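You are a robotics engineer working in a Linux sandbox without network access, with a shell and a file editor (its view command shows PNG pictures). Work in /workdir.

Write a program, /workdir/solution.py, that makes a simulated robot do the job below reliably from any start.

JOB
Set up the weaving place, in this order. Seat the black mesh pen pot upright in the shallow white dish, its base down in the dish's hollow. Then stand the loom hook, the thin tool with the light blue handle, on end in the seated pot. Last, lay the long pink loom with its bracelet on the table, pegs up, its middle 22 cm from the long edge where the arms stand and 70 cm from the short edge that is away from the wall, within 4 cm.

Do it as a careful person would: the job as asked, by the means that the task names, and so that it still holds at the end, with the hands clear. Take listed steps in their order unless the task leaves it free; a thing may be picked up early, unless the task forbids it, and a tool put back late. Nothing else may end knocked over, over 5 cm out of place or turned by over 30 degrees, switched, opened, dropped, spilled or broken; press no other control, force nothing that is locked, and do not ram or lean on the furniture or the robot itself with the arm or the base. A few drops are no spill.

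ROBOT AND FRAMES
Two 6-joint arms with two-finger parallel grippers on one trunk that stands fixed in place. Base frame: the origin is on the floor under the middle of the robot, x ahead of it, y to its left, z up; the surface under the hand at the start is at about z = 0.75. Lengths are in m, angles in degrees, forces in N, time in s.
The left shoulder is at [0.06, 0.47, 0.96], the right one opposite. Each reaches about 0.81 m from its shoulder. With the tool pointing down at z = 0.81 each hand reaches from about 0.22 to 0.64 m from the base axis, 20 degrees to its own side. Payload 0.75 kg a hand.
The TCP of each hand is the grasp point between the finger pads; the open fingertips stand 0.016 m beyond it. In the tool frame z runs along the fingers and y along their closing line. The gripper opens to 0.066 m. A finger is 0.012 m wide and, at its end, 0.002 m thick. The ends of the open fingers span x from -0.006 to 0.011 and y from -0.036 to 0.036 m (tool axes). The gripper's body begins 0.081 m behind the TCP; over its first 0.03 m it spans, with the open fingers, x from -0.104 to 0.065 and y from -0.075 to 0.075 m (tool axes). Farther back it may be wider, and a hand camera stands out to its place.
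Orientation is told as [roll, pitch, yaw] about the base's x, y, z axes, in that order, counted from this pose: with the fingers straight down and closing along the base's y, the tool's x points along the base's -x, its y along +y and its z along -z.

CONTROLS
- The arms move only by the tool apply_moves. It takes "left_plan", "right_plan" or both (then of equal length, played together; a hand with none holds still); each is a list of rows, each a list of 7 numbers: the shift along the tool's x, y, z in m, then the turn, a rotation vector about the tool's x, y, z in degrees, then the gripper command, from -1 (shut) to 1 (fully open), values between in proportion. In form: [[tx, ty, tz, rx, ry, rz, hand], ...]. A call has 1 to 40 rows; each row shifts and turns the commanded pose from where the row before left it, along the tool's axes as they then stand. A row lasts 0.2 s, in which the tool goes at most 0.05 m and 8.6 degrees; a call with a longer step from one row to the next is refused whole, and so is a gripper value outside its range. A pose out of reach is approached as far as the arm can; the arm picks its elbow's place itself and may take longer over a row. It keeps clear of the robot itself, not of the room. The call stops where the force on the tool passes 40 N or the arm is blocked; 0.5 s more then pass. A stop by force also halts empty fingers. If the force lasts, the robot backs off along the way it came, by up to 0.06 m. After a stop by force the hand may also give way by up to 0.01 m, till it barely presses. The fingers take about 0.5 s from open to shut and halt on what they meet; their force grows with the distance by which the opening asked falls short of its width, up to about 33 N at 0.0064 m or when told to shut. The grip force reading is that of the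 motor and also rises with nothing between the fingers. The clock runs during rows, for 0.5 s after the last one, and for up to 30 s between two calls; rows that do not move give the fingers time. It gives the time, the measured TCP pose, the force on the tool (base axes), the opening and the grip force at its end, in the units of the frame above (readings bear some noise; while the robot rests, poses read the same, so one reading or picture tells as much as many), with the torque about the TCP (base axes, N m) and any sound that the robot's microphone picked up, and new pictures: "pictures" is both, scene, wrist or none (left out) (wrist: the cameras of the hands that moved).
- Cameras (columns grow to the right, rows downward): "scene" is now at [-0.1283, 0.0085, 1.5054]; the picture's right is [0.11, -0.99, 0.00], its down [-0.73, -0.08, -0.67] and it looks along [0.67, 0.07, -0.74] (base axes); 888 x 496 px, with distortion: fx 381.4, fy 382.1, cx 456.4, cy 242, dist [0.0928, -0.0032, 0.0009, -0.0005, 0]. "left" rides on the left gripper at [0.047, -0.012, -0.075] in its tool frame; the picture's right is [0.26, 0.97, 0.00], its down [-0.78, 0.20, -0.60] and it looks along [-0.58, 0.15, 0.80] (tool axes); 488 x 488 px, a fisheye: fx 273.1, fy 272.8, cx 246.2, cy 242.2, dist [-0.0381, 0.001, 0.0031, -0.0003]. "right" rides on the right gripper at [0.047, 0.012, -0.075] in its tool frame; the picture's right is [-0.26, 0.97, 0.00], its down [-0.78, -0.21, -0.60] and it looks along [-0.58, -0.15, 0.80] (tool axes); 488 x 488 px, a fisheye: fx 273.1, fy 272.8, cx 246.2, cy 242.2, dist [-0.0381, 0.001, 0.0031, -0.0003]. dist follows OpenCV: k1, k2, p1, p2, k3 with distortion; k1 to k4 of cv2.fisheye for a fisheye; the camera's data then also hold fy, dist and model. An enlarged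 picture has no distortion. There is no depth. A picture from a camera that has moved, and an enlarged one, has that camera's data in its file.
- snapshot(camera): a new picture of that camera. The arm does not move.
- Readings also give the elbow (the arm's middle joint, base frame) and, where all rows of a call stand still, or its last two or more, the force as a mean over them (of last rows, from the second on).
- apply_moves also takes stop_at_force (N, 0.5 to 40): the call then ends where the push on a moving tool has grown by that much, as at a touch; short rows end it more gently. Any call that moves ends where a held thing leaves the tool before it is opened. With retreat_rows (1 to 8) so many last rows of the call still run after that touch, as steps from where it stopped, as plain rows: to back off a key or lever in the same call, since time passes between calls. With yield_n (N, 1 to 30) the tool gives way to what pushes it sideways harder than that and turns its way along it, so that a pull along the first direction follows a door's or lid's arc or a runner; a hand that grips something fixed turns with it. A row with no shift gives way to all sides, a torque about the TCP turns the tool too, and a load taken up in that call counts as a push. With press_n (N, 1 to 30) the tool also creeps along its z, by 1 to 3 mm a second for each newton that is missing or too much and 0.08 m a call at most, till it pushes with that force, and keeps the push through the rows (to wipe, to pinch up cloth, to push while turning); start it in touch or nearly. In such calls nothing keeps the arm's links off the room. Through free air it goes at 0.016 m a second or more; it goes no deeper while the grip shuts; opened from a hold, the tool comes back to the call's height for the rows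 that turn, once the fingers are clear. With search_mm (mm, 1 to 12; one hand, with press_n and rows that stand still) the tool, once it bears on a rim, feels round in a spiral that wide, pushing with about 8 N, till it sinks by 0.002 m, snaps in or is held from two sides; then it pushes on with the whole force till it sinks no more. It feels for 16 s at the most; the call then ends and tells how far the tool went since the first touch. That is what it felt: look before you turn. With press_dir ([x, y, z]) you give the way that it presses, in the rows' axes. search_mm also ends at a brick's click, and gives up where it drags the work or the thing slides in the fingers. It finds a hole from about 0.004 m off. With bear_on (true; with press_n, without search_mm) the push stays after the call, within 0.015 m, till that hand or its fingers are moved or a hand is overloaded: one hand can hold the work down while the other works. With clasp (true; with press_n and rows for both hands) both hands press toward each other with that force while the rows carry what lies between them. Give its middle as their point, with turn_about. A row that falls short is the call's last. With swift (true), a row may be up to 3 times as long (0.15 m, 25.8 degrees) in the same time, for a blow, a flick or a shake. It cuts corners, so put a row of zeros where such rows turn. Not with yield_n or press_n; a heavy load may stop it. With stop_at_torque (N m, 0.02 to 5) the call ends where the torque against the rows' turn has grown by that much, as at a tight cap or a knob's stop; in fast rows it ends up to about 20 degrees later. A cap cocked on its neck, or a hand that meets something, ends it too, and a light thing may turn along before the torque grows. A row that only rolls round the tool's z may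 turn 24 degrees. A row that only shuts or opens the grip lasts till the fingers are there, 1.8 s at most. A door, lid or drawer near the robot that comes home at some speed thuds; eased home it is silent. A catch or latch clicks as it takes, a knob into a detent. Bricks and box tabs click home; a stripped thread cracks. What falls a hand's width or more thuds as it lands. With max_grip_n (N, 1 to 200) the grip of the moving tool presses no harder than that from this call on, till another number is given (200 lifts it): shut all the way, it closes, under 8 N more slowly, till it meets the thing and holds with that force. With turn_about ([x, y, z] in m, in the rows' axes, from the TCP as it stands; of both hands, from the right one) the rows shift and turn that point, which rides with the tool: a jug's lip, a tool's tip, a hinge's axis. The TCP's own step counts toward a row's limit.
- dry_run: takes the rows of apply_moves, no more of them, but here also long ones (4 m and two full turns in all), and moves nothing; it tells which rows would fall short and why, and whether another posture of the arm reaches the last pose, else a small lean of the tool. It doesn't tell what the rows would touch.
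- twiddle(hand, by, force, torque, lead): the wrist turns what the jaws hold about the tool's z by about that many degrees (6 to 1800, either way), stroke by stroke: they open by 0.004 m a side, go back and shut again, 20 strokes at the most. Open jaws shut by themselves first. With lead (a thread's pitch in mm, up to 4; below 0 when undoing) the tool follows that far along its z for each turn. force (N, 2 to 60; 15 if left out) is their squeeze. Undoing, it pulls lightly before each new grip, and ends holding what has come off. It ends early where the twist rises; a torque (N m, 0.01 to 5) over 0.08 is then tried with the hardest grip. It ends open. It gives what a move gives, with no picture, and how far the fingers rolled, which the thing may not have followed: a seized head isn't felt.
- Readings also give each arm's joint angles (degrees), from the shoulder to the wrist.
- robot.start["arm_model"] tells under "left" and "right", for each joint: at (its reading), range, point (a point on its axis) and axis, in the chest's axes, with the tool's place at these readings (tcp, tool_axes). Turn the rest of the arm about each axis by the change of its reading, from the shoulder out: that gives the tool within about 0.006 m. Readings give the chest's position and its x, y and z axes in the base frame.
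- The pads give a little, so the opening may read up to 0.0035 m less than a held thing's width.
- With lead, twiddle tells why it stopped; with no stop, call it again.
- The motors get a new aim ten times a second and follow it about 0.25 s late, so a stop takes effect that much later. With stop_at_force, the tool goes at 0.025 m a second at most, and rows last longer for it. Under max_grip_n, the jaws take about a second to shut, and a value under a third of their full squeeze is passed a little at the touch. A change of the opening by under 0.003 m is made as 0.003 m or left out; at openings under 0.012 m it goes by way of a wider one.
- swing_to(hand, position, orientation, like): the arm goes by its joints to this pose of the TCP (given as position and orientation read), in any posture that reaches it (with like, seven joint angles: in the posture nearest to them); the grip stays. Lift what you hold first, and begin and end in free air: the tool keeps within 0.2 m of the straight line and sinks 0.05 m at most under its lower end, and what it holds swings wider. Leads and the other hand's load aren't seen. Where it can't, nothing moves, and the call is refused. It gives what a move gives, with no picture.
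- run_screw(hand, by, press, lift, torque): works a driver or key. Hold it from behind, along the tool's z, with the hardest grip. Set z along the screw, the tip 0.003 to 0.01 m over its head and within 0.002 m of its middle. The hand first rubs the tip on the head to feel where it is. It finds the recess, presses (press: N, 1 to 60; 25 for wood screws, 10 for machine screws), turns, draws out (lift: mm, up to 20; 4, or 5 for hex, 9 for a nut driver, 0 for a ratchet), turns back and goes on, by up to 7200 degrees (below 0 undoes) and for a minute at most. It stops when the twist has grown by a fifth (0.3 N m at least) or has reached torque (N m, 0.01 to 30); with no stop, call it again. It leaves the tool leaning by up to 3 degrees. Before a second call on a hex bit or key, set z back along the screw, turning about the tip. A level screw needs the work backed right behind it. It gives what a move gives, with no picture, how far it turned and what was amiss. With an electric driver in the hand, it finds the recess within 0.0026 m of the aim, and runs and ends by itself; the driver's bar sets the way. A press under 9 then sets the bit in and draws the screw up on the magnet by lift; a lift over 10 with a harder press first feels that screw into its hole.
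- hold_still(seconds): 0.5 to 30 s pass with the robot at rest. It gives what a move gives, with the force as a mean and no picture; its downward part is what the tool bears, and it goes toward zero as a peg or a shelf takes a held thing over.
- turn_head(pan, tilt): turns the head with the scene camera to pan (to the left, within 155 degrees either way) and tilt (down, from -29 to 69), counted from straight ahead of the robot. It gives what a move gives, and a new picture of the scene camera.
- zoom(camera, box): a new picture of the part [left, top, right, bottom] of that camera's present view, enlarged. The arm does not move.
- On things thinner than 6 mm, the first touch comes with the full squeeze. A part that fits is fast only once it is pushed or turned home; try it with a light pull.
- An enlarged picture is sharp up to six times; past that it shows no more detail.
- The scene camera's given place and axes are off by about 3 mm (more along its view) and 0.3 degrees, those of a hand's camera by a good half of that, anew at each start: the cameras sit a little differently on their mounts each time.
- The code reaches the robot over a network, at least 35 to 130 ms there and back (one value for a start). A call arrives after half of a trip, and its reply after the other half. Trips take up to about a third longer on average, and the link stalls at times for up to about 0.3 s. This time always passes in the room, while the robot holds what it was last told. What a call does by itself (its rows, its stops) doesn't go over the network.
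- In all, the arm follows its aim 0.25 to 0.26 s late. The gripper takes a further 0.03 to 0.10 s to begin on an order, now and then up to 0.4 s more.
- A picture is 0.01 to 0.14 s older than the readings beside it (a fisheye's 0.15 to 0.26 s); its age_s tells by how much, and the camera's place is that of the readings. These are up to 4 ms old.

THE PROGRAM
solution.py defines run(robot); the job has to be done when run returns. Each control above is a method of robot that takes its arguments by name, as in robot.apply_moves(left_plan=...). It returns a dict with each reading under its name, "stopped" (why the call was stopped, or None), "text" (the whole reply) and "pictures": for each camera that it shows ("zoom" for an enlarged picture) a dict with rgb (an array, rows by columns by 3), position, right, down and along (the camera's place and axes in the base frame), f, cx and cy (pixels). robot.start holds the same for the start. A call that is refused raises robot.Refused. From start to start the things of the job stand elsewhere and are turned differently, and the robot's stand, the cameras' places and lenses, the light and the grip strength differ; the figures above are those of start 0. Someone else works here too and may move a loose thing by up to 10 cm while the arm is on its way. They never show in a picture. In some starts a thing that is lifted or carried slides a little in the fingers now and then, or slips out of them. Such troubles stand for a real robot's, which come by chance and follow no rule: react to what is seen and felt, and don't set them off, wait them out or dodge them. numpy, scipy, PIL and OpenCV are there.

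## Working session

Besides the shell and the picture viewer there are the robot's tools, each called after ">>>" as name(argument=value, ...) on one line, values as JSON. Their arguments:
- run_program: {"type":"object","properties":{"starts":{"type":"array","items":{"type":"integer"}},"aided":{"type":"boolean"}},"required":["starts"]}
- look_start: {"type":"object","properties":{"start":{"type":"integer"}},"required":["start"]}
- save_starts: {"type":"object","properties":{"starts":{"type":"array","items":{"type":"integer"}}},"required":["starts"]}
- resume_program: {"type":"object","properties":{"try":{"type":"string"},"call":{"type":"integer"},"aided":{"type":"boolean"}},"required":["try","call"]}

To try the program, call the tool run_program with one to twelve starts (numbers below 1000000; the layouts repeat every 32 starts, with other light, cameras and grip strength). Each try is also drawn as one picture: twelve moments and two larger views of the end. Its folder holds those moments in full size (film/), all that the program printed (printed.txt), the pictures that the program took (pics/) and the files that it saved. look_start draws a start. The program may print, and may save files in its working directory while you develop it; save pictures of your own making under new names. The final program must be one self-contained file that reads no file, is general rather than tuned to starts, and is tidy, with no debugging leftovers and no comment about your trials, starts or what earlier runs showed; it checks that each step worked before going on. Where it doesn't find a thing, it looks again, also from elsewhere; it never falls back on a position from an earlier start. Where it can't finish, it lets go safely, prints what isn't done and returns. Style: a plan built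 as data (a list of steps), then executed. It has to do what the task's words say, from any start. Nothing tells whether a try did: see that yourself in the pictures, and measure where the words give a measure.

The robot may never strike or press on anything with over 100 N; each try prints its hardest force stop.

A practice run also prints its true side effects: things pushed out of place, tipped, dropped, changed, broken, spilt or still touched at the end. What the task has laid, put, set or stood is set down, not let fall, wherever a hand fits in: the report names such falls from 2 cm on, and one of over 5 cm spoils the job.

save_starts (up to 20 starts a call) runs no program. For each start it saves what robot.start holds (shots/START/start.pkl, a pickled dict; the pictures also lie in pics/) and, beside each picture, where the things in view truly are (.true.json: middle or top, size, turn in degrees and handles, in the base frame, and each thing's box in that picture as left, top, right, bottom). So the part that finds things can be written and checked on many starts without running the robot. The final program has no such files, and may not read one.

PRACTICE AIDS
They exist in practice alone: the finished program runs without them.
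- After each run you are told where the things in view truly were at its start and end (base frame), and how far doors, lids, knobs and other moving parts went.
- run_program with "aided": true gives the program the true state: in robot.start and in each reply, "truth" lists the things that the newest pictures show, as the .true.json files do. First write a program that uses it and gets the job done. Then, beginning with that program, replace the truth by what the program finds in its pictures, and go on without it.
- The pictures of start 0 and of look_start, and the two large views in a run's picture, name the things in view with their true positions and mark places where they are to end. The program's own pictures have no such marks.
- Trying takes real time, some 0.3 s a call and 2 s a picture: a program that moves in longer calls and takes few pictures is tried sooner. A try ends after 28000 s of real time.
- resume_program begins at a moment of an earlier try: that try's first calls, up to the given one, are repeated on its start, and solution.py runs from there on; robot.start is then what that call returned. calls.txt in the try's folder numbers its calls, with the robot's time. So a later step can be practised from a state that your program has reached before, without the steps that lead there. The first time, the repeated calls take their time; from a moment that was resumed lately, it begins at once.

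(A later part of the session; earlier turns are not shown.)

```bash
cd /workdir && cat src/d_arm.py
```

```text
# ---------------------------------------------------------------- arms

class Arm:
    """One arm, commanded by where its tool is truly to be.

    A posture is (waist, shoulder, elbow, pitch, side, roll). A stance is the tool's (tilt, side,
    roll) relative to the arm's upright plane: tilt 0 points down and 90 straight outward. With
    side 0 the forearm does not turn, and the wrist may pass through its stretched position.
    """

    DOWN = np.diag([-1.0, 1.0, -1.0])
    ROLL_LIMIT = 170

    def __init__(self, robot, side):
        self.robot, self.side = robot, side
        self.sign = 1 if side == "right" else -1
        model = robot.start["arm_model"][side]
        shoulder, elbow, wrist = (np.array(model["point"][k]) for k in (1, 3, 5))
        self.shoulder = shoulder + robot.start["chest position"]
        self.links = np.linalg.norm([elbow - shoulder, wrist - elbow, model["tcp"] - wrist], axis=1)
        self.shift, self.twist = np.zeros(3), np.eye(3)  # the true pose against the read one
        self.grip, self.way_back = 1.0, []  # way_back: poses that return what it holds
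        self.reply = robot.start
        self.command = self.aim = self.read_posture()

    # Kinematics, in terms of the readings.

    def forward(self, posture):
        waist, shoulder, elbow, pitch, side, roll = posture
        upper, fore = np.radians([shoulder, shoulder + elbow])
        out, up = self.links[:2] @ np.array([[np.sin(upper), np.cos(upper)], [np.sin(fore), np.cos(fore)]])
        axes = turn("ZYX", waist, shoulder + elbow + pitch, side) @ turn("Z", roll)
        return self.shoulder + out * toward(waist) + up * UP + self.links[2] * axes[:, 2], axes

    def _wrist(self, position, stance):
        """The waist angle, and how far out and up from the shoulder the wrist lies."""
        tilt, side = np.radians(stance[:2])
        way, hand = position - self.shoulder, self.links[2]
        flat, aside = np.hypot(*way[:2]), -hand * np.sin(side)
        waist = heading(way) - np.degrees(np.arcsin(np.clip(aside / flat, -1, 1)))
        out = np.sqrt(max(flat ** 2 - aside ** 2, 0)) - hand * np.cos(side) * np.sin(tilt)
        return waist, out, way[2] + hand * np.cos(side) * np.cos(tilt)

    def stretch(self, position, stance):
        """The wrist's distance from the shoulder, as a part of the arm's length."""
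        return np.hypot(*self._wrist(position, stance)[1:]) / self.links[:2].sum()

    def inverse(self, position, stance):
        if not 0.25 < self.stretch(position, stance) < 0.995:
            raise Trouble(f"a place is out of the {self.side} arm's reach")
        waist, out, up = self._wrist(position, stance)
        (a, b), c = self.links[:2], np.hypot(out, up)
        upper = np.degrees(np.arctan2(out, up) - np.arccos((a * a + c * c - b * b) / (2 * a * c)))
        elbow = 180 - np.degrees(np.arccos((a * a + b * b - c * c) / (2 * a * b)))
        return np.array([waist, upper, elbow, 180 - stance[0] - upper - elbow, stance[1], stance[2]])

    @staticmethod
    def stance_in(posture):
        return np.array([180 - posture[1:4].sum(), posture[4], posture[5]])

    @staticmethod
    def _stance_of(waist, axes):
        pitch, side, roll = Rotation.from_matrix(turn("Z", -waist) @ axes).as_euler("YXZ", degrees=True)
        return np.array([wrap(180 - pitch), side, roll])

    def read_pose(self):
        angles = self.reply[self.side + "_orientation"]
        return np.array(self.reply[self.side + "_position"]), turn("xyz", *angles) @ self.DOWN

    def read_posture(self):
        position, axes = self.read_pose()
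        waist = heading(position - self.links[2] * axes[:, 2] - self.shoulder)
        return self.inverse(position, self._stance_of(waist, axes))

    # The true pose.

    def true_axes(self, position, stance):
        waist = self._wrist(position, stance)[0]
        return turn("ZYX", waist, 180 - stance[0], stance[1]) @ self.twist @ turn("Z", stance[2])

    def _offset(self, position):
        return turn("Z", heading(position - self.shoulder)) @ self.shift

    @property
    def position(self):
        position = self.read_pose()[0]
        return position + self._offset(position)

    @property
    def stance(self):
        return self.stance_in(self.read_posture())

    @property
    def axes(self):
        return self.true_axes(self.read_pose()[0], self.stance)

    @property
    def opening(self):
        return self.reply[self.side + "_opening"]

    @property
    def holding(self):
        return self.grip == -1 and self.opening > 0.001

    def stance_for(self, position, axes):
        """The stance that gives the tool these true axes at this position, as far as the roll can."""
        stance = np.zeros(3)
        for _ in range(6):
            roll = turn("Z", stance[2])
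            stance = self._stance_of(self._wrist(position, stance)[0], axes @ roll.T @ self.twist.T @ roll)
        nearest = self.aim[5] + wrap(stance[2] - self.aim[5])
        stance[2] = np.clip(nearest if abs(nearest) < 185 else stance[2], -self.ROLL_LIMIT, self.ROLL_LIMIT)
        return stance

    def pose_placing(self, held, wanted):
        """The pose, with side 0, that brings a point and a direction of the tool's frame to the wanted ones."""
        position, stance = wanted[0], np.array([45.0, 0, 0])
        for _ in range(4):
            stance[::2] = least_squares(lambda x: self.true_axes(position, (x[0], 0, x[1])) @ held[1] - wanted[1],
                                        stance[::2]).x
            position = wanted[0] - self.true_axes(position, stance) @ held[0]
        return position, stance

    def to_tool(self, thing):
        return type(thing)(self.axes.T @ (thing[0] - self.position), self.axes.T @ thing[1])

    def from_tool(self, thing):
        return type(thing)(self.position + self.axes @ thing[0], self.axes @ thing[1])

    def look(self, table):
        """A picture of the hand camera; its match with the table's map renews the true pose."""
        self.play([self.command], pictures="wrist")
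        view = View(self.reply["pictures"][self.side])
        position, axes = self.read_pose()
        mount, mount_axes = axes.T @ (view.position - position), axes.T @ view.axes
        view.position, view.axes = self.position + self.axes @ mount, self.axes @ mount_axes
        view.matched = table.register(view, self.axes[:, 2])
        LOG('   look',self.side,view.matched,1000*self.shift,Rotation.from_matrix(self.twist).as_rotvec(degrees=True))#DEV
        if view.matched:
            true = view.axes @ mount_axes.T
            roll = turn("Z", self.stance[2])
            self.twist = roll @ axes.T @ true @ roll.T
            self.shift = turn("Z", -heading(position - self.shoulder)) @ (view.position - true @ mount - position)
        return view

    # Motion.

    def play(self, postures, pictures="none", **options):
        """Send rows that pass through these postures."""
        rows, last = [], self.command
        position, axes = self.forward(last)
        for goal in postures:
            end, end_axes = self.forward(goal)
            angle = np.degrees(Rotation.from_matrix(axes.T @ end_axes).magnitude())
            count = int(max(np.linalg.norm(end - position) / 0.045, angle / 8)) + 1
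            for posture in np.linspace(last, goal, count + 1)[1:]:
                end, end_axes = self.forward(posture)
                spin = Rotation.from_matrix(axes.T @ end_axes).as_rotvec(degrees=True)
                rows.append([float(v) for v in (*axes.T @ (end - position), *spin, self.grip)])
                position, axes = end, end_axes
            last = goal
        for first in range(0, len(rows), 40):
            self.reply = self.robot.apply_moves(**{self.side + "_plan": rows[first:first + 40]},
                                                pictures=pictures, **options)
            if self.reply["stopped"] or "out of reach" in self.reply["text"]:
                self.command = self.read_posture()
                LOG('   STOP',[(k,v) for k,v in self.reply.items() if k.startswith(self.side) or k in ('time','stopped')],self.reply['text'].split(chr(10))[-2:])#DEV
                raise Trouble(f"the {self.side} arm stopped: {self.reply['stopped'] or 'out of reach'}")
        self.command = last

    def _leads(self, posture):
        """How far the command runs ahead of each joint as it falls and as it rises, due to friction."""
        position, axes = self.forward(posture)
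        out = apart(position - 0.8 * self.links[2] * axes[:, 2], self.shoulder)
        return np.array([[-0.15, 0.39 - 6.0 * out, -0.87, -0.25, 0, -0.2], [0.15, 0.3 - 1.2 * out, 0, 0.25, 0, 0.2]])

    def move(self, position, stance=None, speed=0.12):
        """Go straight to a true position, allowing for each joint's friction, and come to rest."""
        here = self.read_posture()
        here[4] = self.aim[4]
        start, start_stance = self.forward(here)[0], self.stance_in(here)
        stance = self.stance_in(self.aim) if stance is None else np.array(stance, float)
        end = position - self._offset(position)
        self.aim = self.inverse(end, stance)
        count = int(np.ceil(max(np.linalg.norm(end - start) / (0.2 * speed), 1,
                                np.abs(stance - start_stance).sum() / 6, np.abs(self.aim - here)[:4].max() / 5)))
        lead, run, postures = (self.command - here) * [1, 1, 1, 1, 0, 1], np.zeros(6), []
        for part in np.linspace(0, 1, count + 1)[1:]:
            posture = self.inverse(start + part * (end - start), start_stance + part * (stance - start_stance))
            step, here = posture - here, posture
            run = np.where(step * run > 0, run + step, step)
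            lead = lead + (np.choose(run > 0, self._leads(posture)) - lead) * np.minimum(np.abs(run) / 0.15, 1)
            postures.append(posture + lead)
        self.play(postures + [postures[-1]] * 2)
        LEADS.append((self.side,self.aim,run,speed,self.command-self.read_posture()))#DEV
        LOG('   move',self.reply['time'],self.side,position,stance.round(1),'err',(1000*(self.position-position)).round(1),(self.stance-stance).round(1),'open',self.opening)#DEV

    def feel_table(self, position, stance):
        """Touch the table with the fingertips, then hold them just clear of it."""
        self.move(position - 0.002 * UP, stance, speed=0.03)
        touched = self.position[2]
        LOG('   touched',1000*(touched-position[2]),self.reply.get(self.side+'_mean force'))#DEV
        for _ in range(3):
            self.move(at_height(position, touched + 0.002))
            if 0.0005 < self.position[2] - touched < 0.0035:
                break

    def swing(self, position, stance):
        """Go by the joints to a pose in free air; this also fixes the commanded pose anew."""
        posture = self.inverse(np.array(position, float), stance)
        position, axes = self.forward(posture)
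        waist, shoulder, elbow, pitch, _, roll = posture
        self.reply = self.robot.swing_to(
            hand=self.side, position=position.tolist(),
            orientation=Rotation.from_matrix(axes @ self.DOWN).as_euler("xyz", degrees=True).tolist(),
            like=[float(v) for v in (self.sign * waist, shoulder - 11, 0, elbow + 11, 0, pitch, self.sign * roll)])
        self.command = self.aim = posture

    def set_opening(self, width):
        self.grip = float(np.clip(2 * width / FULL_OPENING - 1, -1, 1))
        self.play([self.command] * 4)

    def rise(self, z):
        """Go up to this height, drawing in toward the shoulder if the reach demands it."""
        position, stance = at_height(self.position, z), self.stance_in(self.aim)
        while self.stretch(position, stance) > 0.9:
            position -= 0.01 * toward(heading(position - self.shoulder))
        if self.position[2] < z:
            self.move(position)

    def park(self):
        self.rise(TRAVEL_Z)
        self.swing(self.shoulder + [0.22, 0, 0.1], (0, 0, 0))
```

```bash
cd /workdir && cat src/e_job.py
```

```text
# ---------------------------------------------------------------- the workplace

class Workplace:
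    """The robot at the table, and what it last saw there."""

    GAZES = ((0, 50), (-8, 54), (8, 46))
    LOOKOUTS = (("right", 0.40, -0.33), ("right", 0.50, -0.15), ("left", 0.48, 0.12))

    def __init__(self, robot):
        self.robot = robot
        self.arms = {side: Arm(robot, side) for side in ("left", "right")}
        self.misses = 0
        self.scene = self.mosaic = self.table = self.dish = self.pot = None

    def survey(self):
        """With the arms out of the way, map the table; after a miss, from another head pose."""
        for arm in self.arms.values():
            arm.park()
        self.robot.turn_head(*(), **dict(zip(("pan", "tilt"), self.GAZES[self.misses % len(self.GAZES)])))
        self.robot.hold_still(seconds=0.5)
        self.scene = View(self.robot.snapshot(camera="scene")["pictures"]["scene"])
        tiles = [self.zoom(xs + ys, TABLE_Z, TABLE_Z + 0.03)
                 for xs in ((0.2, 0.5), (0.48, 0.86)) for ys in ((-0.66, -0.1), (-0.12, 0.44))]
        self.mosaic = Mosaic([self.scene] + tiles)
        self.table = TableMap(self.mosaic)

    def zoom(self, area, low, high):
        pixels = self.scene.project([[x, y, z] for x in area[:2] for y in area[2:] for z in (low, high)])
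        box = np.clip([pixels.min(0), pixels.max(0) + 1], 0, self.scene.rgb.shape[1::-1])
        return View(self.robot.zoom(camera="scene", box=box.astype(int).ravel().tolist())["pictures"]["zoom"])

    def find(self, name, finder):
        """Look for a thing in the survey, and failing that through the hand cameras."""
        found = finder(self.mosaic)
        for side, x, y in self.LOOKOUTS:
            if found is not None:
                return found
            arm = self.arms[side]
            arm.move(np.array([x, y, TRAVEL_Z]), (30, 0, 0))
            view = arm.look(self.table)
            found = finder(view) if view.matched else None
            arm.park()
        if found is None:
            self.misses += 1
            raise Trouble(f"the {name} is not to be seen")
        return found

    def nearer_arm(self, point):
        return min(self.arms.values(), key=lambda arm: apart(point, arm.shoulder))

    def take(self, arm, name, thing, grasp, trace, opening, heights):
        """Come down on a thing, looking again at each height, and shut the fingers on it."""
        position, stance = grasp(thing)
        arm.grip = 2 * opening / FULL_OPENING - 1
        arm.move(at_height(position + 0.15 * (arm.shoulder - position), TRAVEL_Z), stance, speed=0.2)
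        for height in heights:
            arm.move(position + height * UP, stance)
            view = arm.look(self.table)
            if not view.matched and height == heights[0]:
                raise Trouble("the hand camera does not recognise the table")
            thing = trace(view, thing)
            if thing is None:
                raise Trouble(f"the {name} is no longer where it was")
            position, stance = grasp(thing)
        arm.move(position + 0.7 * heights[-1] * UP, stance)
        arm.move(position + 0.008 * UP, stance, speed=0.06)
        if position[2] < TABLE_Z + FINGERTIP + 0.005:
            arm.feel_table(position, stance)
        else:
            arm.move(position, stance, speed=0.03)
        arm.set_opening(0)
        LOG('   closed',arm.opening,arm.reply[arm.side+'_gripper_force'])#DEV
        if not arm.holding:
            raise Trouble(f"the fingers missed the {name}")
        return thing

    def let_go(self, arm, clearance=0.012):
        arm.way_back = []
        arm.set_opening(arm.opening + 2 * clearance)

    def recover(self):
        """Put back what a hand still holds, and open the fingers."""
        for arm in self.arms.values():
            while arm.holding and arm.way_back:
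                pose = arm.way_back.pop()
                try:
                    arm.move(*pose, speed=0.08)
                except Trouble:
                    if arm.holding and arm.way_back:
                        arm.swing(*pose)
            if arm.grip == -1:
                self.let_go(arm)


# ---------------------------------------------------------------- the pot

def locate_pot(view, dish):
    pot = find_pot(view)
    if pot is not None and apart(pot.foot, dish) < DISH_RADIUS:
        return find_pot(view, around(dish, DISH_RADIUS), TABLE_Z + SEAT_HEIGHT) or pot
    return pot


def pot_is_seated(place):
    place.dish = place.find("dish", find_dish)
    place.pot = place.find("pot", lambda view: locate_pot(view, place.dish))
    LOG('   seated?',1000*(place.pot.foot-place.dish),np.degrees(place.pot.axis[:2]))#DEV
    return apart(place.pot.foot, place.dish) < 0.007 and place.pot.axis[2] > np.cos(np.radians(6))


def seat_pot(place):
    """Pinch the pot's rim on the side away from the head camera, and set it into the dish."""
    pot, dish, arm = place.pot, place.dish, place.nearer_arm(place.pot.foot)
    depth, lift = 0.017, 0.047

    def grasp(pot, tilt):
        down = turn("Y", tilt) @ UP
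        foot = (POT_HEIGHT - depth) * down + [0, arm.sign * (POT_RADIUS - POT_WALL / 2), 0]
        return arm.pose_placing((foot, -down), pot)

    def foot_to(point):
        return arm.pose_placing(held, (point, UP))

    def closeup(pot):
        return place.zoom(around(pot.foot, 0.08), TABLE_Z, pot.foot[2] + POT_HEIGHT + 0.01)

    def measure():
        """The pot in the tool's frame; it may have slid along the fingers and swung between them."""
        view, pot = arm.look(place.table), arm.from_tool(held)
        zoom, (_, closing, fingers) = closeup(pot), arm.axes.T
        swings = Rotation.from_rotvec(np.outer([0, -9, 9], closing), degrees=True).as_matrix()
        guesses = [Pot(arm.position + swing @ (pot.foot - arm.position) + slide * unit(fingers - UP), swing @ pot.axis)
                   for slide in (0, -0.006, 0.009, 0.018, 0.027) for swing in swings]
        pot = trace_pot([zoom, view], guesses, FREE)
        CASES.append((zoom.__dict__,view.__dict__,[tuple(g) for g in guesses],pot and tuple(pot)))#DEV
        TRUTH(arm,'held pot',pot and pot.foot+0.049*pot.axis,'pen pot')#DEV
        if pot is None:
            raise Trouble("the pot does not hang in the fingers as it should")
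        LOG('   engaged',engaged(arm.to_tool(pot)),arm.to_tool(pot))#DEV
        return arm.to_tool(pot), zoom

    def engaged(held):
        return (held.foot - FINGERTIP * UP) @ held.axis + POT_HEIGHT

    tilt = next((tilt for tilt in range(30, 75) if arm.stretch(grasp(pot, tilt)[0] + 0.08 * UP, (tilt, 0, 0)) < 0.92), 75)
    pot = place.take(arm, "pot", pot, lambda pot: grasp(pot, tilt),
                     lambda view, pot: trace_pot([closeup(pot), view], [pot], FREE), 0.034, (0.09, 0.055))
    held = arm.to_tool(pot)
    arm.way_back = [foot_to(pot.foot)]
    arm.move(*foot_to(pot.foot + lift * UP), speed=0.05)
    held, _ = measure()
    arm.way_back = [foot_to(pot.foot), foot_to(pot.foot + lift * UP)]
    arm.move(*arm.way_back[-1], speed=0.06)
    for _ in range(4):
        arm.move(*foot_to(dish + lift * UP), speed=0.08)
        held, zoom = measure()
        seen = find_dish(zoom, around(dish, 0.02))
        if seen is None:
            seen = find_dish(place.zoom(around(dish, 0.18), TABLE_Z, TABLE_Z + DISH_HEIGHT), around(dish, 0.12))
        if seen is None:
            raise Trouble("the dish is no longer where it was")
        LOG('   dish',1000*(seen-dish))#DEV
        dish = seen
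        if apart(arm.from_tool(held).foot, dish) < 0.015:
            break
    else:
        raise Trouble("the pot did not get over the dish")
    arm.move(*foot_to(dish + (SEAT_HEIGHT + 0.015) * UP))
    held, _ = measure()
    arm.move(*foot_to(dish + (SEAT_HEIGHT + 0.007) * UP))
    arm.move(*foot_to(dish + (SEAT_HEIGHT - 0.001) * UP), speed=0.03)
    TRUTH(arm,'pot down',arm.from_tool(held).foot+0.049*UP,'pen pot')#DEV
    place.let_go(arm)
    arm.move(arm.position + 0.055 * UP, speed=0.08)


# ---------------------------------------------------------------- the hook

def hook_is_standing(place):
    view = place.zoom(around(place.pot.foot, 0.09), TABLE_Z, TABLE_Z + 0.17)
    return find_standing_hook(view, place.pot) is not None


def stand_hook(place):
    """Take the hook near its butt, turn the hand level so that it hangs, and lower it into the pot."""
    hook, pot, from_butt = place.find("hook", find_hook), place.pot, 0.02
    arm = place.nearer_arm(hook.point)

    def grasp(hook):
        position = at_height(hook.point + from_butt * hook.way, TABLE_Z + FINGERTIP)
        tilt = next((tilt for tilt in range(45) if arm.stretch(position + 0.1 * UP, (tilt, 0, 0)) < 0.93), 45)
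        fingers = turn("ZY", heading(position - arm.shoulder), 180 - tilt) @ UP
        closing = unit(np.cross(fingers, hook.way))
        position += FINGERTIP * (-UP - fingers)
        return position, arm.stance_for(position, np.column_stack([np.cross(closing, fingers), closing, fingers]))

    def measure(held):
        hook = arm.from_tool(held)
        seen = trace_held_hook(place.zoom(around(hook.point, 0.07), hook.point[2] - 0.13, hook.point[2] + 0.03), hook)
        TRUTH(arm,'held hook by tool',hook.point+hook.way*HOOK_LENGTH/2,'loom hook')#DEV
        TRUTH(arm,'held hook seen',seen and seen.point+seen.way*HOOK_LENGTH/2,'loom hook')#DEV
        LOG('   ways',hook.way,seen and seen.way)#DEV
        if seen is None:
            raise Trouble("the hook does not hang in the fingers as it should")
        return arm.to_tool(seen)

    def tip_to(held, tip):
        return arm.pose_placing((held.point + HOOK_LENGTH * held.way, held.way), (tip, hanging))

    hook = place.take(arm, "hook", hook, grasp, trace_hook, 0.028, (0.10, 0.04))
    held, home = arm.to_tool(hook), (arm.position, arm.stance_in(arm.aim))
    held = Bar(held.point * [1, 0, 1], unit(held.way * [1, 0, 1]))
    arm.way_back = [home, (home[0] + 0.09 * UP, home[1] * [1, 0, 1])]
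    arm.move(*arm.way_back[-1], speed=0.08)

    # It is stood leaning to the side where the hand will not pass later.
    aside = toward(heading(pot.foot - arm.shoulder) + 90 * arm.sign)
    hanging = unit(-UP - 0.2 * aside)
    floor = pot.foot + 0.004 * UP - 0.008 * aside
    mouth = at_height(pot.foot, pot.foot[2] + POT_HEIGHT + 0.025)
    arm.way_back.append(tip_to(held, mouth + 0.1 * unit(at_height(hook.point - pot.foot, 0))))
    arm.move(*arm.way_back[-1])
    arm.move(*tip_to(held, mouth), speed=0.08)
    arm.way_back.append(tip_to(held, mouth))
    held = measure(held)
    arm.move(*tip_to(held, floor + 0.05 * UP), speed=0.08)
    held = measure(held)
    arm.move(*tip_to(held, floor + 0.012 * UP), speed=0.05)
    arm.move(*tip_to(held, floor), speed=0.02)
    TRUTH(arm,'hook down',arm.from_tool(held).point+arm.from_tool(held).way*HOOK_LENGTH/2,'loom hook')#DEV
    place.let_go(arm)
    arm.move(arm.position - 0.075 * arm.axes[:, 2] + 0.015 * UP, speed=0.06)


# ---------------------------------------------------------------- the loom

def loom_is_laid(place):
    place.loom, place.loom_place = place.find("loom", find_loom), place.find("table's corner", find_loom_place)
    LOG('   laid?',place.loom.point,place.loom_place,heading(place.loom.way))#DEV
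    return apart(place.loom.point, place.loom_place) < LOOM_TOLERANCE - 0.01


def free_pose_near(view, loom, goal):
    """The pose for the loom, close to its goal, that best keeps it off the other things."""
    step, points = 0.002, grid(around(goal, 0.24), 0.002, TABLE_Z)
    along, across = np.moveaxis(np.abs((points - loom.point) @ np.array([loom.way, np.cross(UP, loom.way)]).T), -1, 0)
    free = is_wood(view.colours(points)[0]) | ((along < LOOM_LENGTH / 2 + 0.025) & (across < LOOM_WIDTH / 2 + 0.025))
    free = cv2.morphologyEx(free.astype(np.uint8), cv2.MORPH_CLOSE, np.ones((2, 2)))
    room = cv2.distanceTransform(free, cv2.DIST_L2, 5) * step

    def merit(pose):
        body = plane(pose.point, pose.way, np.linspace(-0.5, 0.5, 53) * LOOM_LENGTH,
                     np.cross(UP, pose.way), np.linspace(-0.5, 0.5, 7) * LOOM_WIDTH)
        rows, columns, _ = np.round((body - points[0, 0]) / step).astype(int).T
        gaps = room[rows, columns]
        return (min(gaps.min(), 0.022) - 0.5 * (gaps == 0).mean() - 0.6 * apart(pose.point, goal)
                - 0.0003 * abs(wrap(heading(pose.way) - heading(loom.way))))

    spots = [spot for spot in grid(around(goal, 0.024), 0.004, TABLE_Z).reshape(-1, 3) if apart(spot, goal) < 0.023]
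    return max((Bar(spot, turn("Z", angle) @ loom.way) for spot in spots for angle in range(-24, 25, 4)), key=merit)


def lay_loom(place):
    """Take the loom across the middle of its base and carry it low to its place."""
    arm, lift = place.nearer_arm(place.loom.point + place.loom_place - place.loom_place), 0.03
    loom = Bar(place.loom.point, place.loom.way * np.sign(place.loom.way @ (place.loom.point - arm.shoulder)))
    goal = free_pose_near(place.mosaic, loom, place.loom_place)
    LOG('   goal',1000*(goal.point-place.loom_place),heading(goal.way),heading(loom.way))#DEV

    def grasp(loom, lean, height=0.0):
        axes = turn("ZY", heading(loom.way), 180 - lean)
        position = loom.point + (0.005 * np.sin(np.radians(lean)) + height) * UP - FINGERTIP * axes[:, 2]
        return position, arm.stance_for(position, axes)

    lean = next((lean for lean in range(12, 32)
                 if max(arm.stretch(*grasp(pose, lean, lift)) for pose in (loom, goal)) < 0.95), 32)
    loom = place.take(arm, "loom", loom, lambda loom: grasp(loom, lean), trace_loom, FULL_OPENING, (0.12, 0.06))
    if abs(arm.opening - LOOM_WIDTH) > 0.008:
        raise Trouble("the fingers did not shut on the loom's base")

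    clear = arm.position[2] - grasp(loom, lean)[0][2]

    # The dish's rim may overhang the loom, which is then drawn out from under it first.
    side, to_dish = np.cross(UP, loom.way), place.dish - loom.point
    overlap = DISH_RADIUS + LOOM_WIDTH / 2 + 0.012 - abs(to_dish @ side)
    if overlap > 0 and abs(to_dish @ loom.way) < LOOM_LENGTH / 2 + DISH_RADIUS / 2:
        loom = Bar(loom.point - min(overlap, 0.025) * np.sign(to_dish @ side) * side, loom.way)
        arm.move(*grasp(loom, lean, clear + 0.002), speed=0.03)
    arm.way_back = [grasp(loom, lean, clear), grasp(loom, lean, lift)]
    arm.move(*arm.way_back[-1], speed=0.05)
    arm.move(*grasp(goal, lean, lift), speed=0.08)
    arm.look(place.table)
    TRUTH(arm,'loom over goal',goal.point+(0.015+lift)*UP,'pink peg loom')#DEV
    arm.move(*grasp(goal, lean, clear + 0.01), speed=0.06)
    arm.move(*grasp(goal, lean, clear - 0.002), speed=0.03)
    TRUTH(arm,'loom down',goal.point+0.015*UP,'pink peg loom')#DEV
    place.let_go(arm)
    arm.move(arm.position - 0.06 * arm.axes[:, 2], speed=0.06)


# ---------------------------------------------------------------- the plan

Step = namedtuple("Step", "words act check")

PLAN = [
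    Step("seat the pen pot in the dish", seat_pot, pot_is_seated),
    Step("stand the loom hook in the pot", stand_hook, hook_is_standing),
    Step("lay the loom in its place", lay_loom, loom_is_laid),
]
ROUNDS = 6#DEV


def run(robot):
    """Survey the table and work on the first step that does not hold, until all of them do."""
    place, done = Workplace(robot), 0
    for rounds_left in range(ROUNDS, -1, -1):
        try:
            place.survey()
            done = 0
            while done < len(PLAN) and PLAN[done].check(place):
                done += 1
            if done == len(PLAN) or not rounds_left:
                break
            print(f"Going to {PLAN[done].words}.")
            PLAN[done].act(place)
        except (Trouble, robot.Refused) as trouble:
            print(f"Trouble: {trouble}")
            place.recover()
    for step in PLAN[done:]:
        print(f"Not done: {step.words}.")
    pickle.dump(LEADS,open('leads.pkl','wb')); pickle.dump(CASES,open('cases.pkl','wb'))#DEV
```

```bash
cd /workdir && cat runs/011_start3/log.txt | cut -c1-260
```

```text
   dish fits [np.float64(0.99), np.float64(0.25), np.float64(0.14)]
   trace_pot [2.  0.5 0.3] [0.56 0.62 0.79] [4.  0.6 0. ] [-0.3 -0. ]
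   seated? [176.123 -54.51    0.   ] [-0.345 -0.019]
Going to seat the pen pot in the dish.
   move 12.4 right [ 0.493 -0.121  0.99 ] [34.3  0.  -0.4] err [ 0.2  2.3 -2. ] [-0.3  0.  -0.2] open 0.034
   move 14.7 right [ 0.57  -0.059  0.921] [34.3  0.  -0.4] err [-0.5 -0.4 -1.4] [0.  0.2 0.2] open 0.034
   look right True [0. 0. 0.] [0. 0. 0.]
   trace_pot [3.6] [0.56 0.69 0.72 0.68 0.65 0.29] [-0.4 -0.3  0.3] [-0.3  0.1]
   move 17.8 right [ 0.569 -0.06   0.886] [33.4  0.  -0.6] err [-0.4  0.4 -0.7] [-0.1  0.1 -0.2] open 0.034
   look right True [ 9.381 -4.112  1.494] [ 0.968 -0.785  1.639]
   trace_pot [3.8] [0.54 0.71 0.57 0.72 0.86 0.38] [-0.1 -0.1  0.1] [-0.2  0.2]
   move 20.8 right [ 0.569 -0.06   0.87 ] [33.3  0.  -0.7] err [ 0.1  0.4 -1.1] [-0.1  0.1  0.3] open 0.034
   move 22.4 right [ 0.569 -0.06   0.84 ] [33.3  0.  -0.7] err [-0.  -0.8 -0.1] [-0.2  0.   0.2] open 0.034
   move 23.9 right [ 0.569 -0.06   0.832] [33.3  0.  -0.7] err [-0.5 -0.3 -0.1] [-0.2 -0.3 -0.2] open 0.034
   closed 0.006 32.6
   move 27.6 right [ 0.569 -0.061  0.878] [33.5  0.  -0.6] err [-1.7 -1.  -2.3] [-0.4 -0.1  0. ] open 0.006
   look right True [ 9.582 -3.844  1.519] [ 0.776 -0.806  1.467]
   trace_pot [2.8 2.8 2.8 2.8 1.2 2.8 2.8 1.3 2.8 1.2 1.3 0.8 1.  1.3 0.8] [0.35 0.25 0.93 0.36 0.33 0.62] [-6.   1.4  3.6] [ 1.1 -4.3]
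Trouble: the pot does not hang in the fingers as it should
   move 37.2 right [ 0.569 -0.061  0.831] [33.5  0.  -0.6] err [-2.8 -0.  -0.2] [-0.1 -0.2 -0.2] open 0.006
   move 43.1 right [ 0.535 -0.086  0.99 ] [33.5  0.  -0.6] err [-0.2 -1.4  0.4] [-0.2  0.1  0.2] open 0.03
   dish fits [np.float64(0.97), np.float64(0.25), np.float64(0.17)]
   trace_pot [2.  0.5 0.3] [0.54 0.65 0.79] [ 3.4 -0.5  0. ] [-0.3 -0. ]
   seated? [165.515 -55.552   0.   ] [-0.333 -0.035]
Going to seat the pen pot in the dish.
   move 53.8 right [ 0.484 -0.122  0.99 ] [30.4  0.  -0.5] err [-1.6 -3.3 -0.5] [-0.1 -0.1 -0.4] open 0.034
   move 56.0 right [ 0.559 -0.061  0.921] [30.4  0.  -0.5] err [-1.4 -0.4 -1.6] [-0.4 -0.1 -0.1] open 0.034
   look right True [ 9.036 -3.792  0.997] [ 0.713 -0.912  1.398]
   trace_pot [4.2] [0.56 0.78 0.72 0.76 0.89 0.46] [-0.6 -0.3  0.3] [-0.1  0.1]
   move 59.3 right [ 0.558 -0.061  0.886] [30.3  0.  -0. ] err [-0.4 -0.9  0.2] [-0.2  0.1 -0.1] open 0.034
   look right True [10.067 -4.641  1.475] [ 1.186 -0.722  1.75 ]
   trace_pot [4.] [0.54 0.78 0.61 0.74 0.9  0.47] [-0.3 -0.2  0.2] [0.1 0.3]
   move 62.2 right [ 0.558 -0.061  0.87 ] [30.   0.  -0.2] err [-0.6 -0.3  0.3] [0.1 0.2 0.1] open 0.034
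   move 63.9 right [ 0.558 -0.061  0.84 ] [30.   0.  -0.2] err [-1.2 -0.8 -1.6] [-0.   0.1  0. ] open 0.034
   move 65.4 right [ 0.558 -0.061  0.832] [30.   0.  -0.2] err [ 0.4 -1.  -0.9] [-0.1  0.  -0.1] open 0.034
   closed 0.007 32.8
   move 69.1 right [ 0.559 -0.062  0.878] [30.5  0.  -0.4] err [ 0.  -2.1 -2.6] [-0.2  0.3  0. ] open 0.007
   look right True [ 9.642 -4.313  1.376] [ 1.013 -0.768  1.573]
   trace_pot [3.1 3.1 3.1 3.  3.2 3.1 3.  3.1 3.1 3.  1.3 3.2 0.9 1.3 1. ] [0.46 0.38 0.85 0.44 0.53 0.58] [-2.9 -1.2  1.4] [-0.3 -1.7]
   TRUTH held pot est-true [10.1 -0.2 -2.5] tilt 2 yaw 78.0 [0.798, 0.899]
   engaged 0.033 Pot(foot=array([0.044, 0.041, 0.066]), axis=array([-0.502, -0.027, -0.864]))
   move 76.9 right [ 0.564 -0.057  0.878] [29.2  0.  -3. ] err [-1.2 -0.5 -3.3] [-0.2  0.1  0. ] open 0.007
   move 80.2 right [0.405 0.007 0.877] [29.2  0.  -3. ] err [-0.3 -0.7 -2.9] [-0.2  0.  -0.2] open 0.007
   look right True [ 8.949 -4.124  0.862] [ 0.866 -1.032  1.477]
   trace_pot [2.7 2.6 2.6 2.7 2.6 2.6 2.7 2.7 2.6 2.6 2.6 1.3 0.8 1.5 0.9] [0.46 0.43 0.54 0.35 0.4  0.5 ] [ 0.1 -0.1  0.1] [-0.   0.3]
   TRUTH held pot est-true [ 9.2 -0.6  0.1] tilt 0 yaw 96.0 [0.794, 0.893]
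   engaged 0.034 Pot(foot=array([0.044, 0.041, 0.066]), axis=array([-0.496, -0.024, -0.868]))
   dish fits [np.float64(0.72)]
   dish [-0.059 -0.255  0.   ]
   move 88.0 right [0.405 0.007 0.86 ] [29.2  0.  -2.9] err [-1.2 -0.9 -1.9] [-0. -0.  0.] open 0.007
   look right True [ 7.066 -4.735  1.552] [ 0.664 -0.593  1.36 ]
   trace_pot [2.5 2.4 2.5 2.5 2.5 2.5 2.5 2.4 2.5 1.6 1.5 1.5 1.  0.8 0.9] [0.43 0.42 0.46 0.36 0.39 0.49] [-0.1 -0.2  0.2] [ 0.  -0.2]
   TRUTH held pot est-true [9.  0.5 2.9] tilt 1 yaw 96.0 [0.774, 0.873]
   engaged 0.034 Pot(foot=array([0.044, 0.041, 0.065]), axis=array([-0.493, -0.024, -0.87 ]))
   move 96.5 right [0.405 0.008 0.852] [29.  0. -3.] err [-0.9 -1.8 -3.5] [-0.4  0.1 -0.1] open 0.007
   move 97.8 right [0.405 0.008 0.844] [29.  0. -3.] err [0.5 2.2 2.8] [ 0.5 -0.1  0. ] open 0.007
   TRUTH pot down est-true [8.5 0.2 0.8] tilt 1 yaw 96.0 [0.765, 0.864]
   move 102.1 right [0.405 0.01  0.901] [29.  0. -3.] err [-1.  -0.7  0.2] [ 0.2  0.  -0. ] open 0.031
   move 104.8 right [0.404 0.009 0.99 ] [29.  0. -3.] err [-1.3 -1.2  1.9] [0.3 0.  0. ] open 0.031
   dish fits [np.float64(0.96), np.float64(0.21), np.float64(0.12)]
   trace_pot [1.3 0.5 0.3] [0.36 0.53 0.42] [-0.3  1.1  0. ] [-0.  -0.8]
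   trace_pot [2.  0.5 0.7] [0.58 0.58 0.83] [ 2.3 -0.   0. ] [-0.4 -1. ]
   seated? [-0.719  0.991 15.   ] [-0.404 -1.049]
   standing cover 0.0 [ 0.006 -0.     0.004] [ 0.251 -0.018  0.968]
Going to stand the loom hook in the pot.
   hook votes -20.833 -19.836 0.09
   move 117.4 right [ 0.32  -0.416  0.99 ] [-0.6 -0.6 81.9] err [0.7 0.8 0.5] [ 0.1 -0.1 -0. ] open 0.028
   move 119.7 right [ 0.365 -0.406  0.868] [-0.6 -0.6 81.9] err [-0.2 -0.4  0.5] [0.1 0.  0.2] open 0.028
   look right True [ 7.203 -4.527  1.359] [ 0.574 -0.613  1.314]
   move 122.6 right [ 0.365 -0.407  0.808] [-1.1 -1.9 80.9] err [2.  0.2 1.7] [ 0.1  0.1 -0.2] open 0.028
   look right True [ 8.246 -5.148  0.613] [ 1.928 -1.161  1.793]
   move 125.2 right [ 0.365 -0.408  0.796] [-0.9 -1.6 81.3] err [1.1 0.8 1.8] [ 0.3 -0.2 -0.1] open 0.028
   move 126.6 right [ 0.365 -0.408  0.776] [-0.9 -1.6 81.3] err [ 1.1 -0.2  0.7] [ 0.1 -0.1  0. ] open 0.028
   move 128.1 right [ 0.365 -0.408  0.766] [-0.9 -1.6 81.3] err [0.7 1.1 0.9] [ 0.1 -0.1  0.4] open 0.028
   touched -1.111 [3.57, 0.11, 6.23]
   move 129.3 right [ 0.365 -0.408  0.769] [-0.9 -1.6 81.3] err [-1.1 -0.1 -0.6] [-0.4  0.1  0. ] open 0.028
   closed 0.01 33.3
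   move 133.2 right [ 0.364 -0.408  0.858] [-0.9 -0.  81.3] err [ 0.5  0.7 -0.2] [ 0.  -0.1  0.3] open 0.01
   move 140.5 right [ 0.343 -0.069  1.008] [ 89.9   0.  -12.7] err [ 1.1  0.9 -0.6] [-0.3  0.   0.1] open 0.01
   move 143.2 right [0.343 0.03  1.008] [ 88.7   0.  -12.7] err [ 0.6  0.5 -0.3] [-0.3  0.1 -0.4] open 0.01
   TRUTH held hook by tool est-true [22.  -3.6 -0.2] tilt 89 yaw -31.0 [0.886, 1.03]
   TRUTH held hook seen est-true [16.2  1.5 -8.2] tilt 89 yaw -31.0 [0.886, 1.03]
   ways [ 0.171 -0.11  -0.979] [ 0.21  -0.082 -0.974]
   move 145.5 right [0.358 0.022 0.947] [ 86.5   0.  -11.5] err [ 1.1 -0.9  0. ] [ 0.  -0.2  0.1] open 0.01
   TRUTH held hook by tool est-true [16.9  1.3 -7.9] tilt 87 yaw -45.0 [0.825, 0.969]
   TRUTH held hook seen est-true [15.5  2.1 -8.4] tilt 87 yaw -45.0 [0.825, 0.969]
   ways [ 0.166 -0.101 -0.981] [ 0.136 -0.097 -0.986]
   move 147.9 right [0.358 0.021 0.91 ] [ 87.2   0.  -13.1] err [-0.6  0.1 -0.5] [-0.3  0.2 -0.1] open 0.01
   move 149.6 right [0.358 0.021 0.898] [ 87.2   0.  -13.1] err [-0.1  0.3  0.2] [-0.2  0.1  0.1] open 0.01
   TRUTH hook down est-true [15.7  1.2 -8.7] tilt 88 yaw -40.0 [0.776, 0.92]
   move 154.0 right [ 0.319 -0.042  0.916] [ 87.2   0.  -13.1] err [ 1.   0.3 -3.4] [-0.2 -0.   0. ] open 0.034
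   move 156.7 right [ 0.32  -0.041  0.99 ] [ 87.2   0.  -13.1] err [-0.8  0.8 -3.4] [-0.5 -0.2 -0.4] open 0.034
   dish fits [np.float64(0.92), np.float64(0.24), np.float64(0.15)]
   trace_pot [1.2 0.5 0.3] [0.38 0.57 0.31] [0.1 1.1 0. ] [-0.2 -0.8]
   trace_pot [2.  0.7 0.5] [0.62 0.58 0.78] [ 2.3 -0.1  0. ] [-0.4 -1.1]
   seated? [-0.745  0.948 15.   ] [-0.436 -1.067]
   standing cover 1.0 [0.021 0.012 0.004] [-0.433  0.059  0.899]
   trace_loom 162 0 0
   laid? [ 0.383 -0.114  0.75 ] [ 0.529 -0.036  0.75 ] 62.49
Going to lay the loom in its place.
   goal [0. 0. 0.] 54.49 62.49
   move 171.3 right [ 0.332 -0.172  0.99 ] [ 17.2  -7.3 -18.6] err [ 1.4 -0.3  1.8] [-0.1  0.1 -0.1] open 0.066
   move 173.6 right [ 0.38  -0.119  0.889] [ 17.2  -7.3 -18.6] err [-0.   0.4 -0.8] [0.  0.3 0.4] open 0.066
   look right True [ 8.3   -4.523  0.589] [ 1.569 -0.961  1.434]
   trace_loom 89 0 0
   move 176.6 right [ 0.38  -0.119  0.829] [ 18.   -7.  -18.5] err [ 0.1  1.6 -0.2] [-0. -0.  0.] open 0.066
   look right True [ 8.132 -7.199  0.243] [ 1.323 -0.214  1.611]
   trace_loom 101 0 0
   move 179.2 right [ 0.38  -0.119  0.811] [ 18.   -6.7 -18.2] err [-0.4  0.9  0.4] [-0.1  0.1  0.2] open 0.066
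   move 180.9 right [ 0.38  -0.119  0.777] [ 18.   -6.7 -18.2] err [-0.2 -0.8 -0.3] [0.1 0.1 0.1] open 0.066
   move 182.3 right [ 0.38  -0.119  0.767] [ 18.   -6.7 -18.2] err [0.5 0.2 2.3] [ 0.1 -0.1 -0.7] open 0.066
   touched 0.341 [-12.17, -13.06, 11.32]
   move 183.6 right [ 0.38  -0.119  0.771] [ 18.   -6.7 -18.2] err [ 0.6  0.5 -1.5] [0.1 0.  0.3] open 0.066
   closed 0.046 33.2
   move 186.9 right [ 0.393 -0.126  0.772] [ 17.8  -7.2 -19.9] err [-0.9 -0.4 -1. ] [-0.1  0.1  0.1] open 0.046
   move 188.5 right [ 0.393 -0.126  0.799] [ 17.8  -7.2 -19.9] err [-0.8 -0.1 -3. ] [-0.5  0.1 -0.1] open 0.046
   move 191.8 right [ 0.526 -0.041  0.799] [ 18.3  -5.3 -14.1] err [-0.8 -1.9 -2.6] [-0.4  0.2  0. ] open 0.046
   look right True [ 8.324 -6.562 -0.212] [ 0.972 -0.185  1.35 ]
   TRUTH loom over goal est-true [16.   4.1  4. ] tilt 1 yaw -38.0 [0.774, 0.808]
   move 194.7 right [ 0.526 -0.041  0.78 ] [ 18.   -5.8 -14.9] err [-1.3 -2.3 -2.8] [-0.4 -0.  -0.3] open 0.046
   move 196.2 right [ 0.526 -0.041  0.768] [ 18.   -5.8 -14.9] err [ 0.9 -0.   2.3] [0.1 0.1 0.2] open 0.046
   TRUTH loom down est-true [16.   4.1  0. ] tilt 0 yaw -37.0 [0.75, 0.78]
   move 200.0 right [ 0.516 -0.056  0.827] [ 18.   -5.8 -14.9] err [-0.1 -0.1  1. ] [ 0.   0.  -0.2] open 0.066
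   move 203.5 right [ 0.471 -0.097  0.99 ] [ 18.   -5.8 -14.9] err [ 0.3 -0.4  2.1] [-0.1  0.1  0.1] open 0.066
   dish fits [np.float64(0.76), np.float64(0.25), np.float64(0.12)]
   trace_pot [1.  0.5 0.4] [0.33 0.32 0.38] [-0.8  1.6  0. ] [-0.6 -1.4]
   move 214.2 right [ 0.4  -0.33  0.99] [30.  0.  0.] err [ 0.6  0.1 -0.4] [-0.1 -0.1  0.2] open 0.066
   look right True [10.191 -6.065 -0.155] [ 1.427 -0.545  1.869]
   trace_pot [0.3 0.2 0.2] [0.   0.   0.29] [-9.1  6.5  0. ] [-0.1 -4.4]
   move 222.8 right [ 0.5  -0.15  0.99] [30.  0.  0.] err [-0.1  1.6 -0.2] [-0.1 -0.2  0.4] open 0.066
   look right True [ 9.393 -4.949  2.022] [ 1.06  -0.914  1.548]
   trace_pot [0.4 0.1 0.3] [0.11 0.07 0.22] [ 2.3 -0.2  0. ] [-2.3  0.1]
   move 226.3 right [ 0.499 -0.149  0.99 ] [30.  0.  0.] err [0.2 1.7 0.3] [0.3 0.  0.2] open 0.066
   move 232.6 left [0.48 0.12 0.99] [30.  0.  0.] err [0.7 0.1 1.1] [-0.2 -0.2 -0.3] open 0.066
   look left True [0. 0. 0.] [0. 0. 0.]
   trace_pot [0.6 0.6 0.2] [0.   0.   0.62] [ 7.5  6.3 -0. ] [2.4 2.6]
Trouble: the pot is not to be seen
   dish fits [np.float64(0.78), np.float64(0.21), np.float64(0.15)]
   trace_pot [1.1 0.5 0.4] [0.57 0.24 0.32] [-1.3 -0.5  0. ] [-0.6 -0.7]
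   trace_pot [1.9 0.4 0.5] [0.53 0.67 0.75] [2.2 1.9 0. ] [-0.1 -0.9]
   seated? [-0.798  0.853 15.   ] [-0.139 -0.91 ]
   standing cover 1.0 [ 0.033 -0.     0.004] [-0.296  0.285  0.912]
   trace_loom 287 0 0
   laid? [ 0.526 -0.037  0.75 ] [ 0.528 -0.038  0.75 ] 53.314
```

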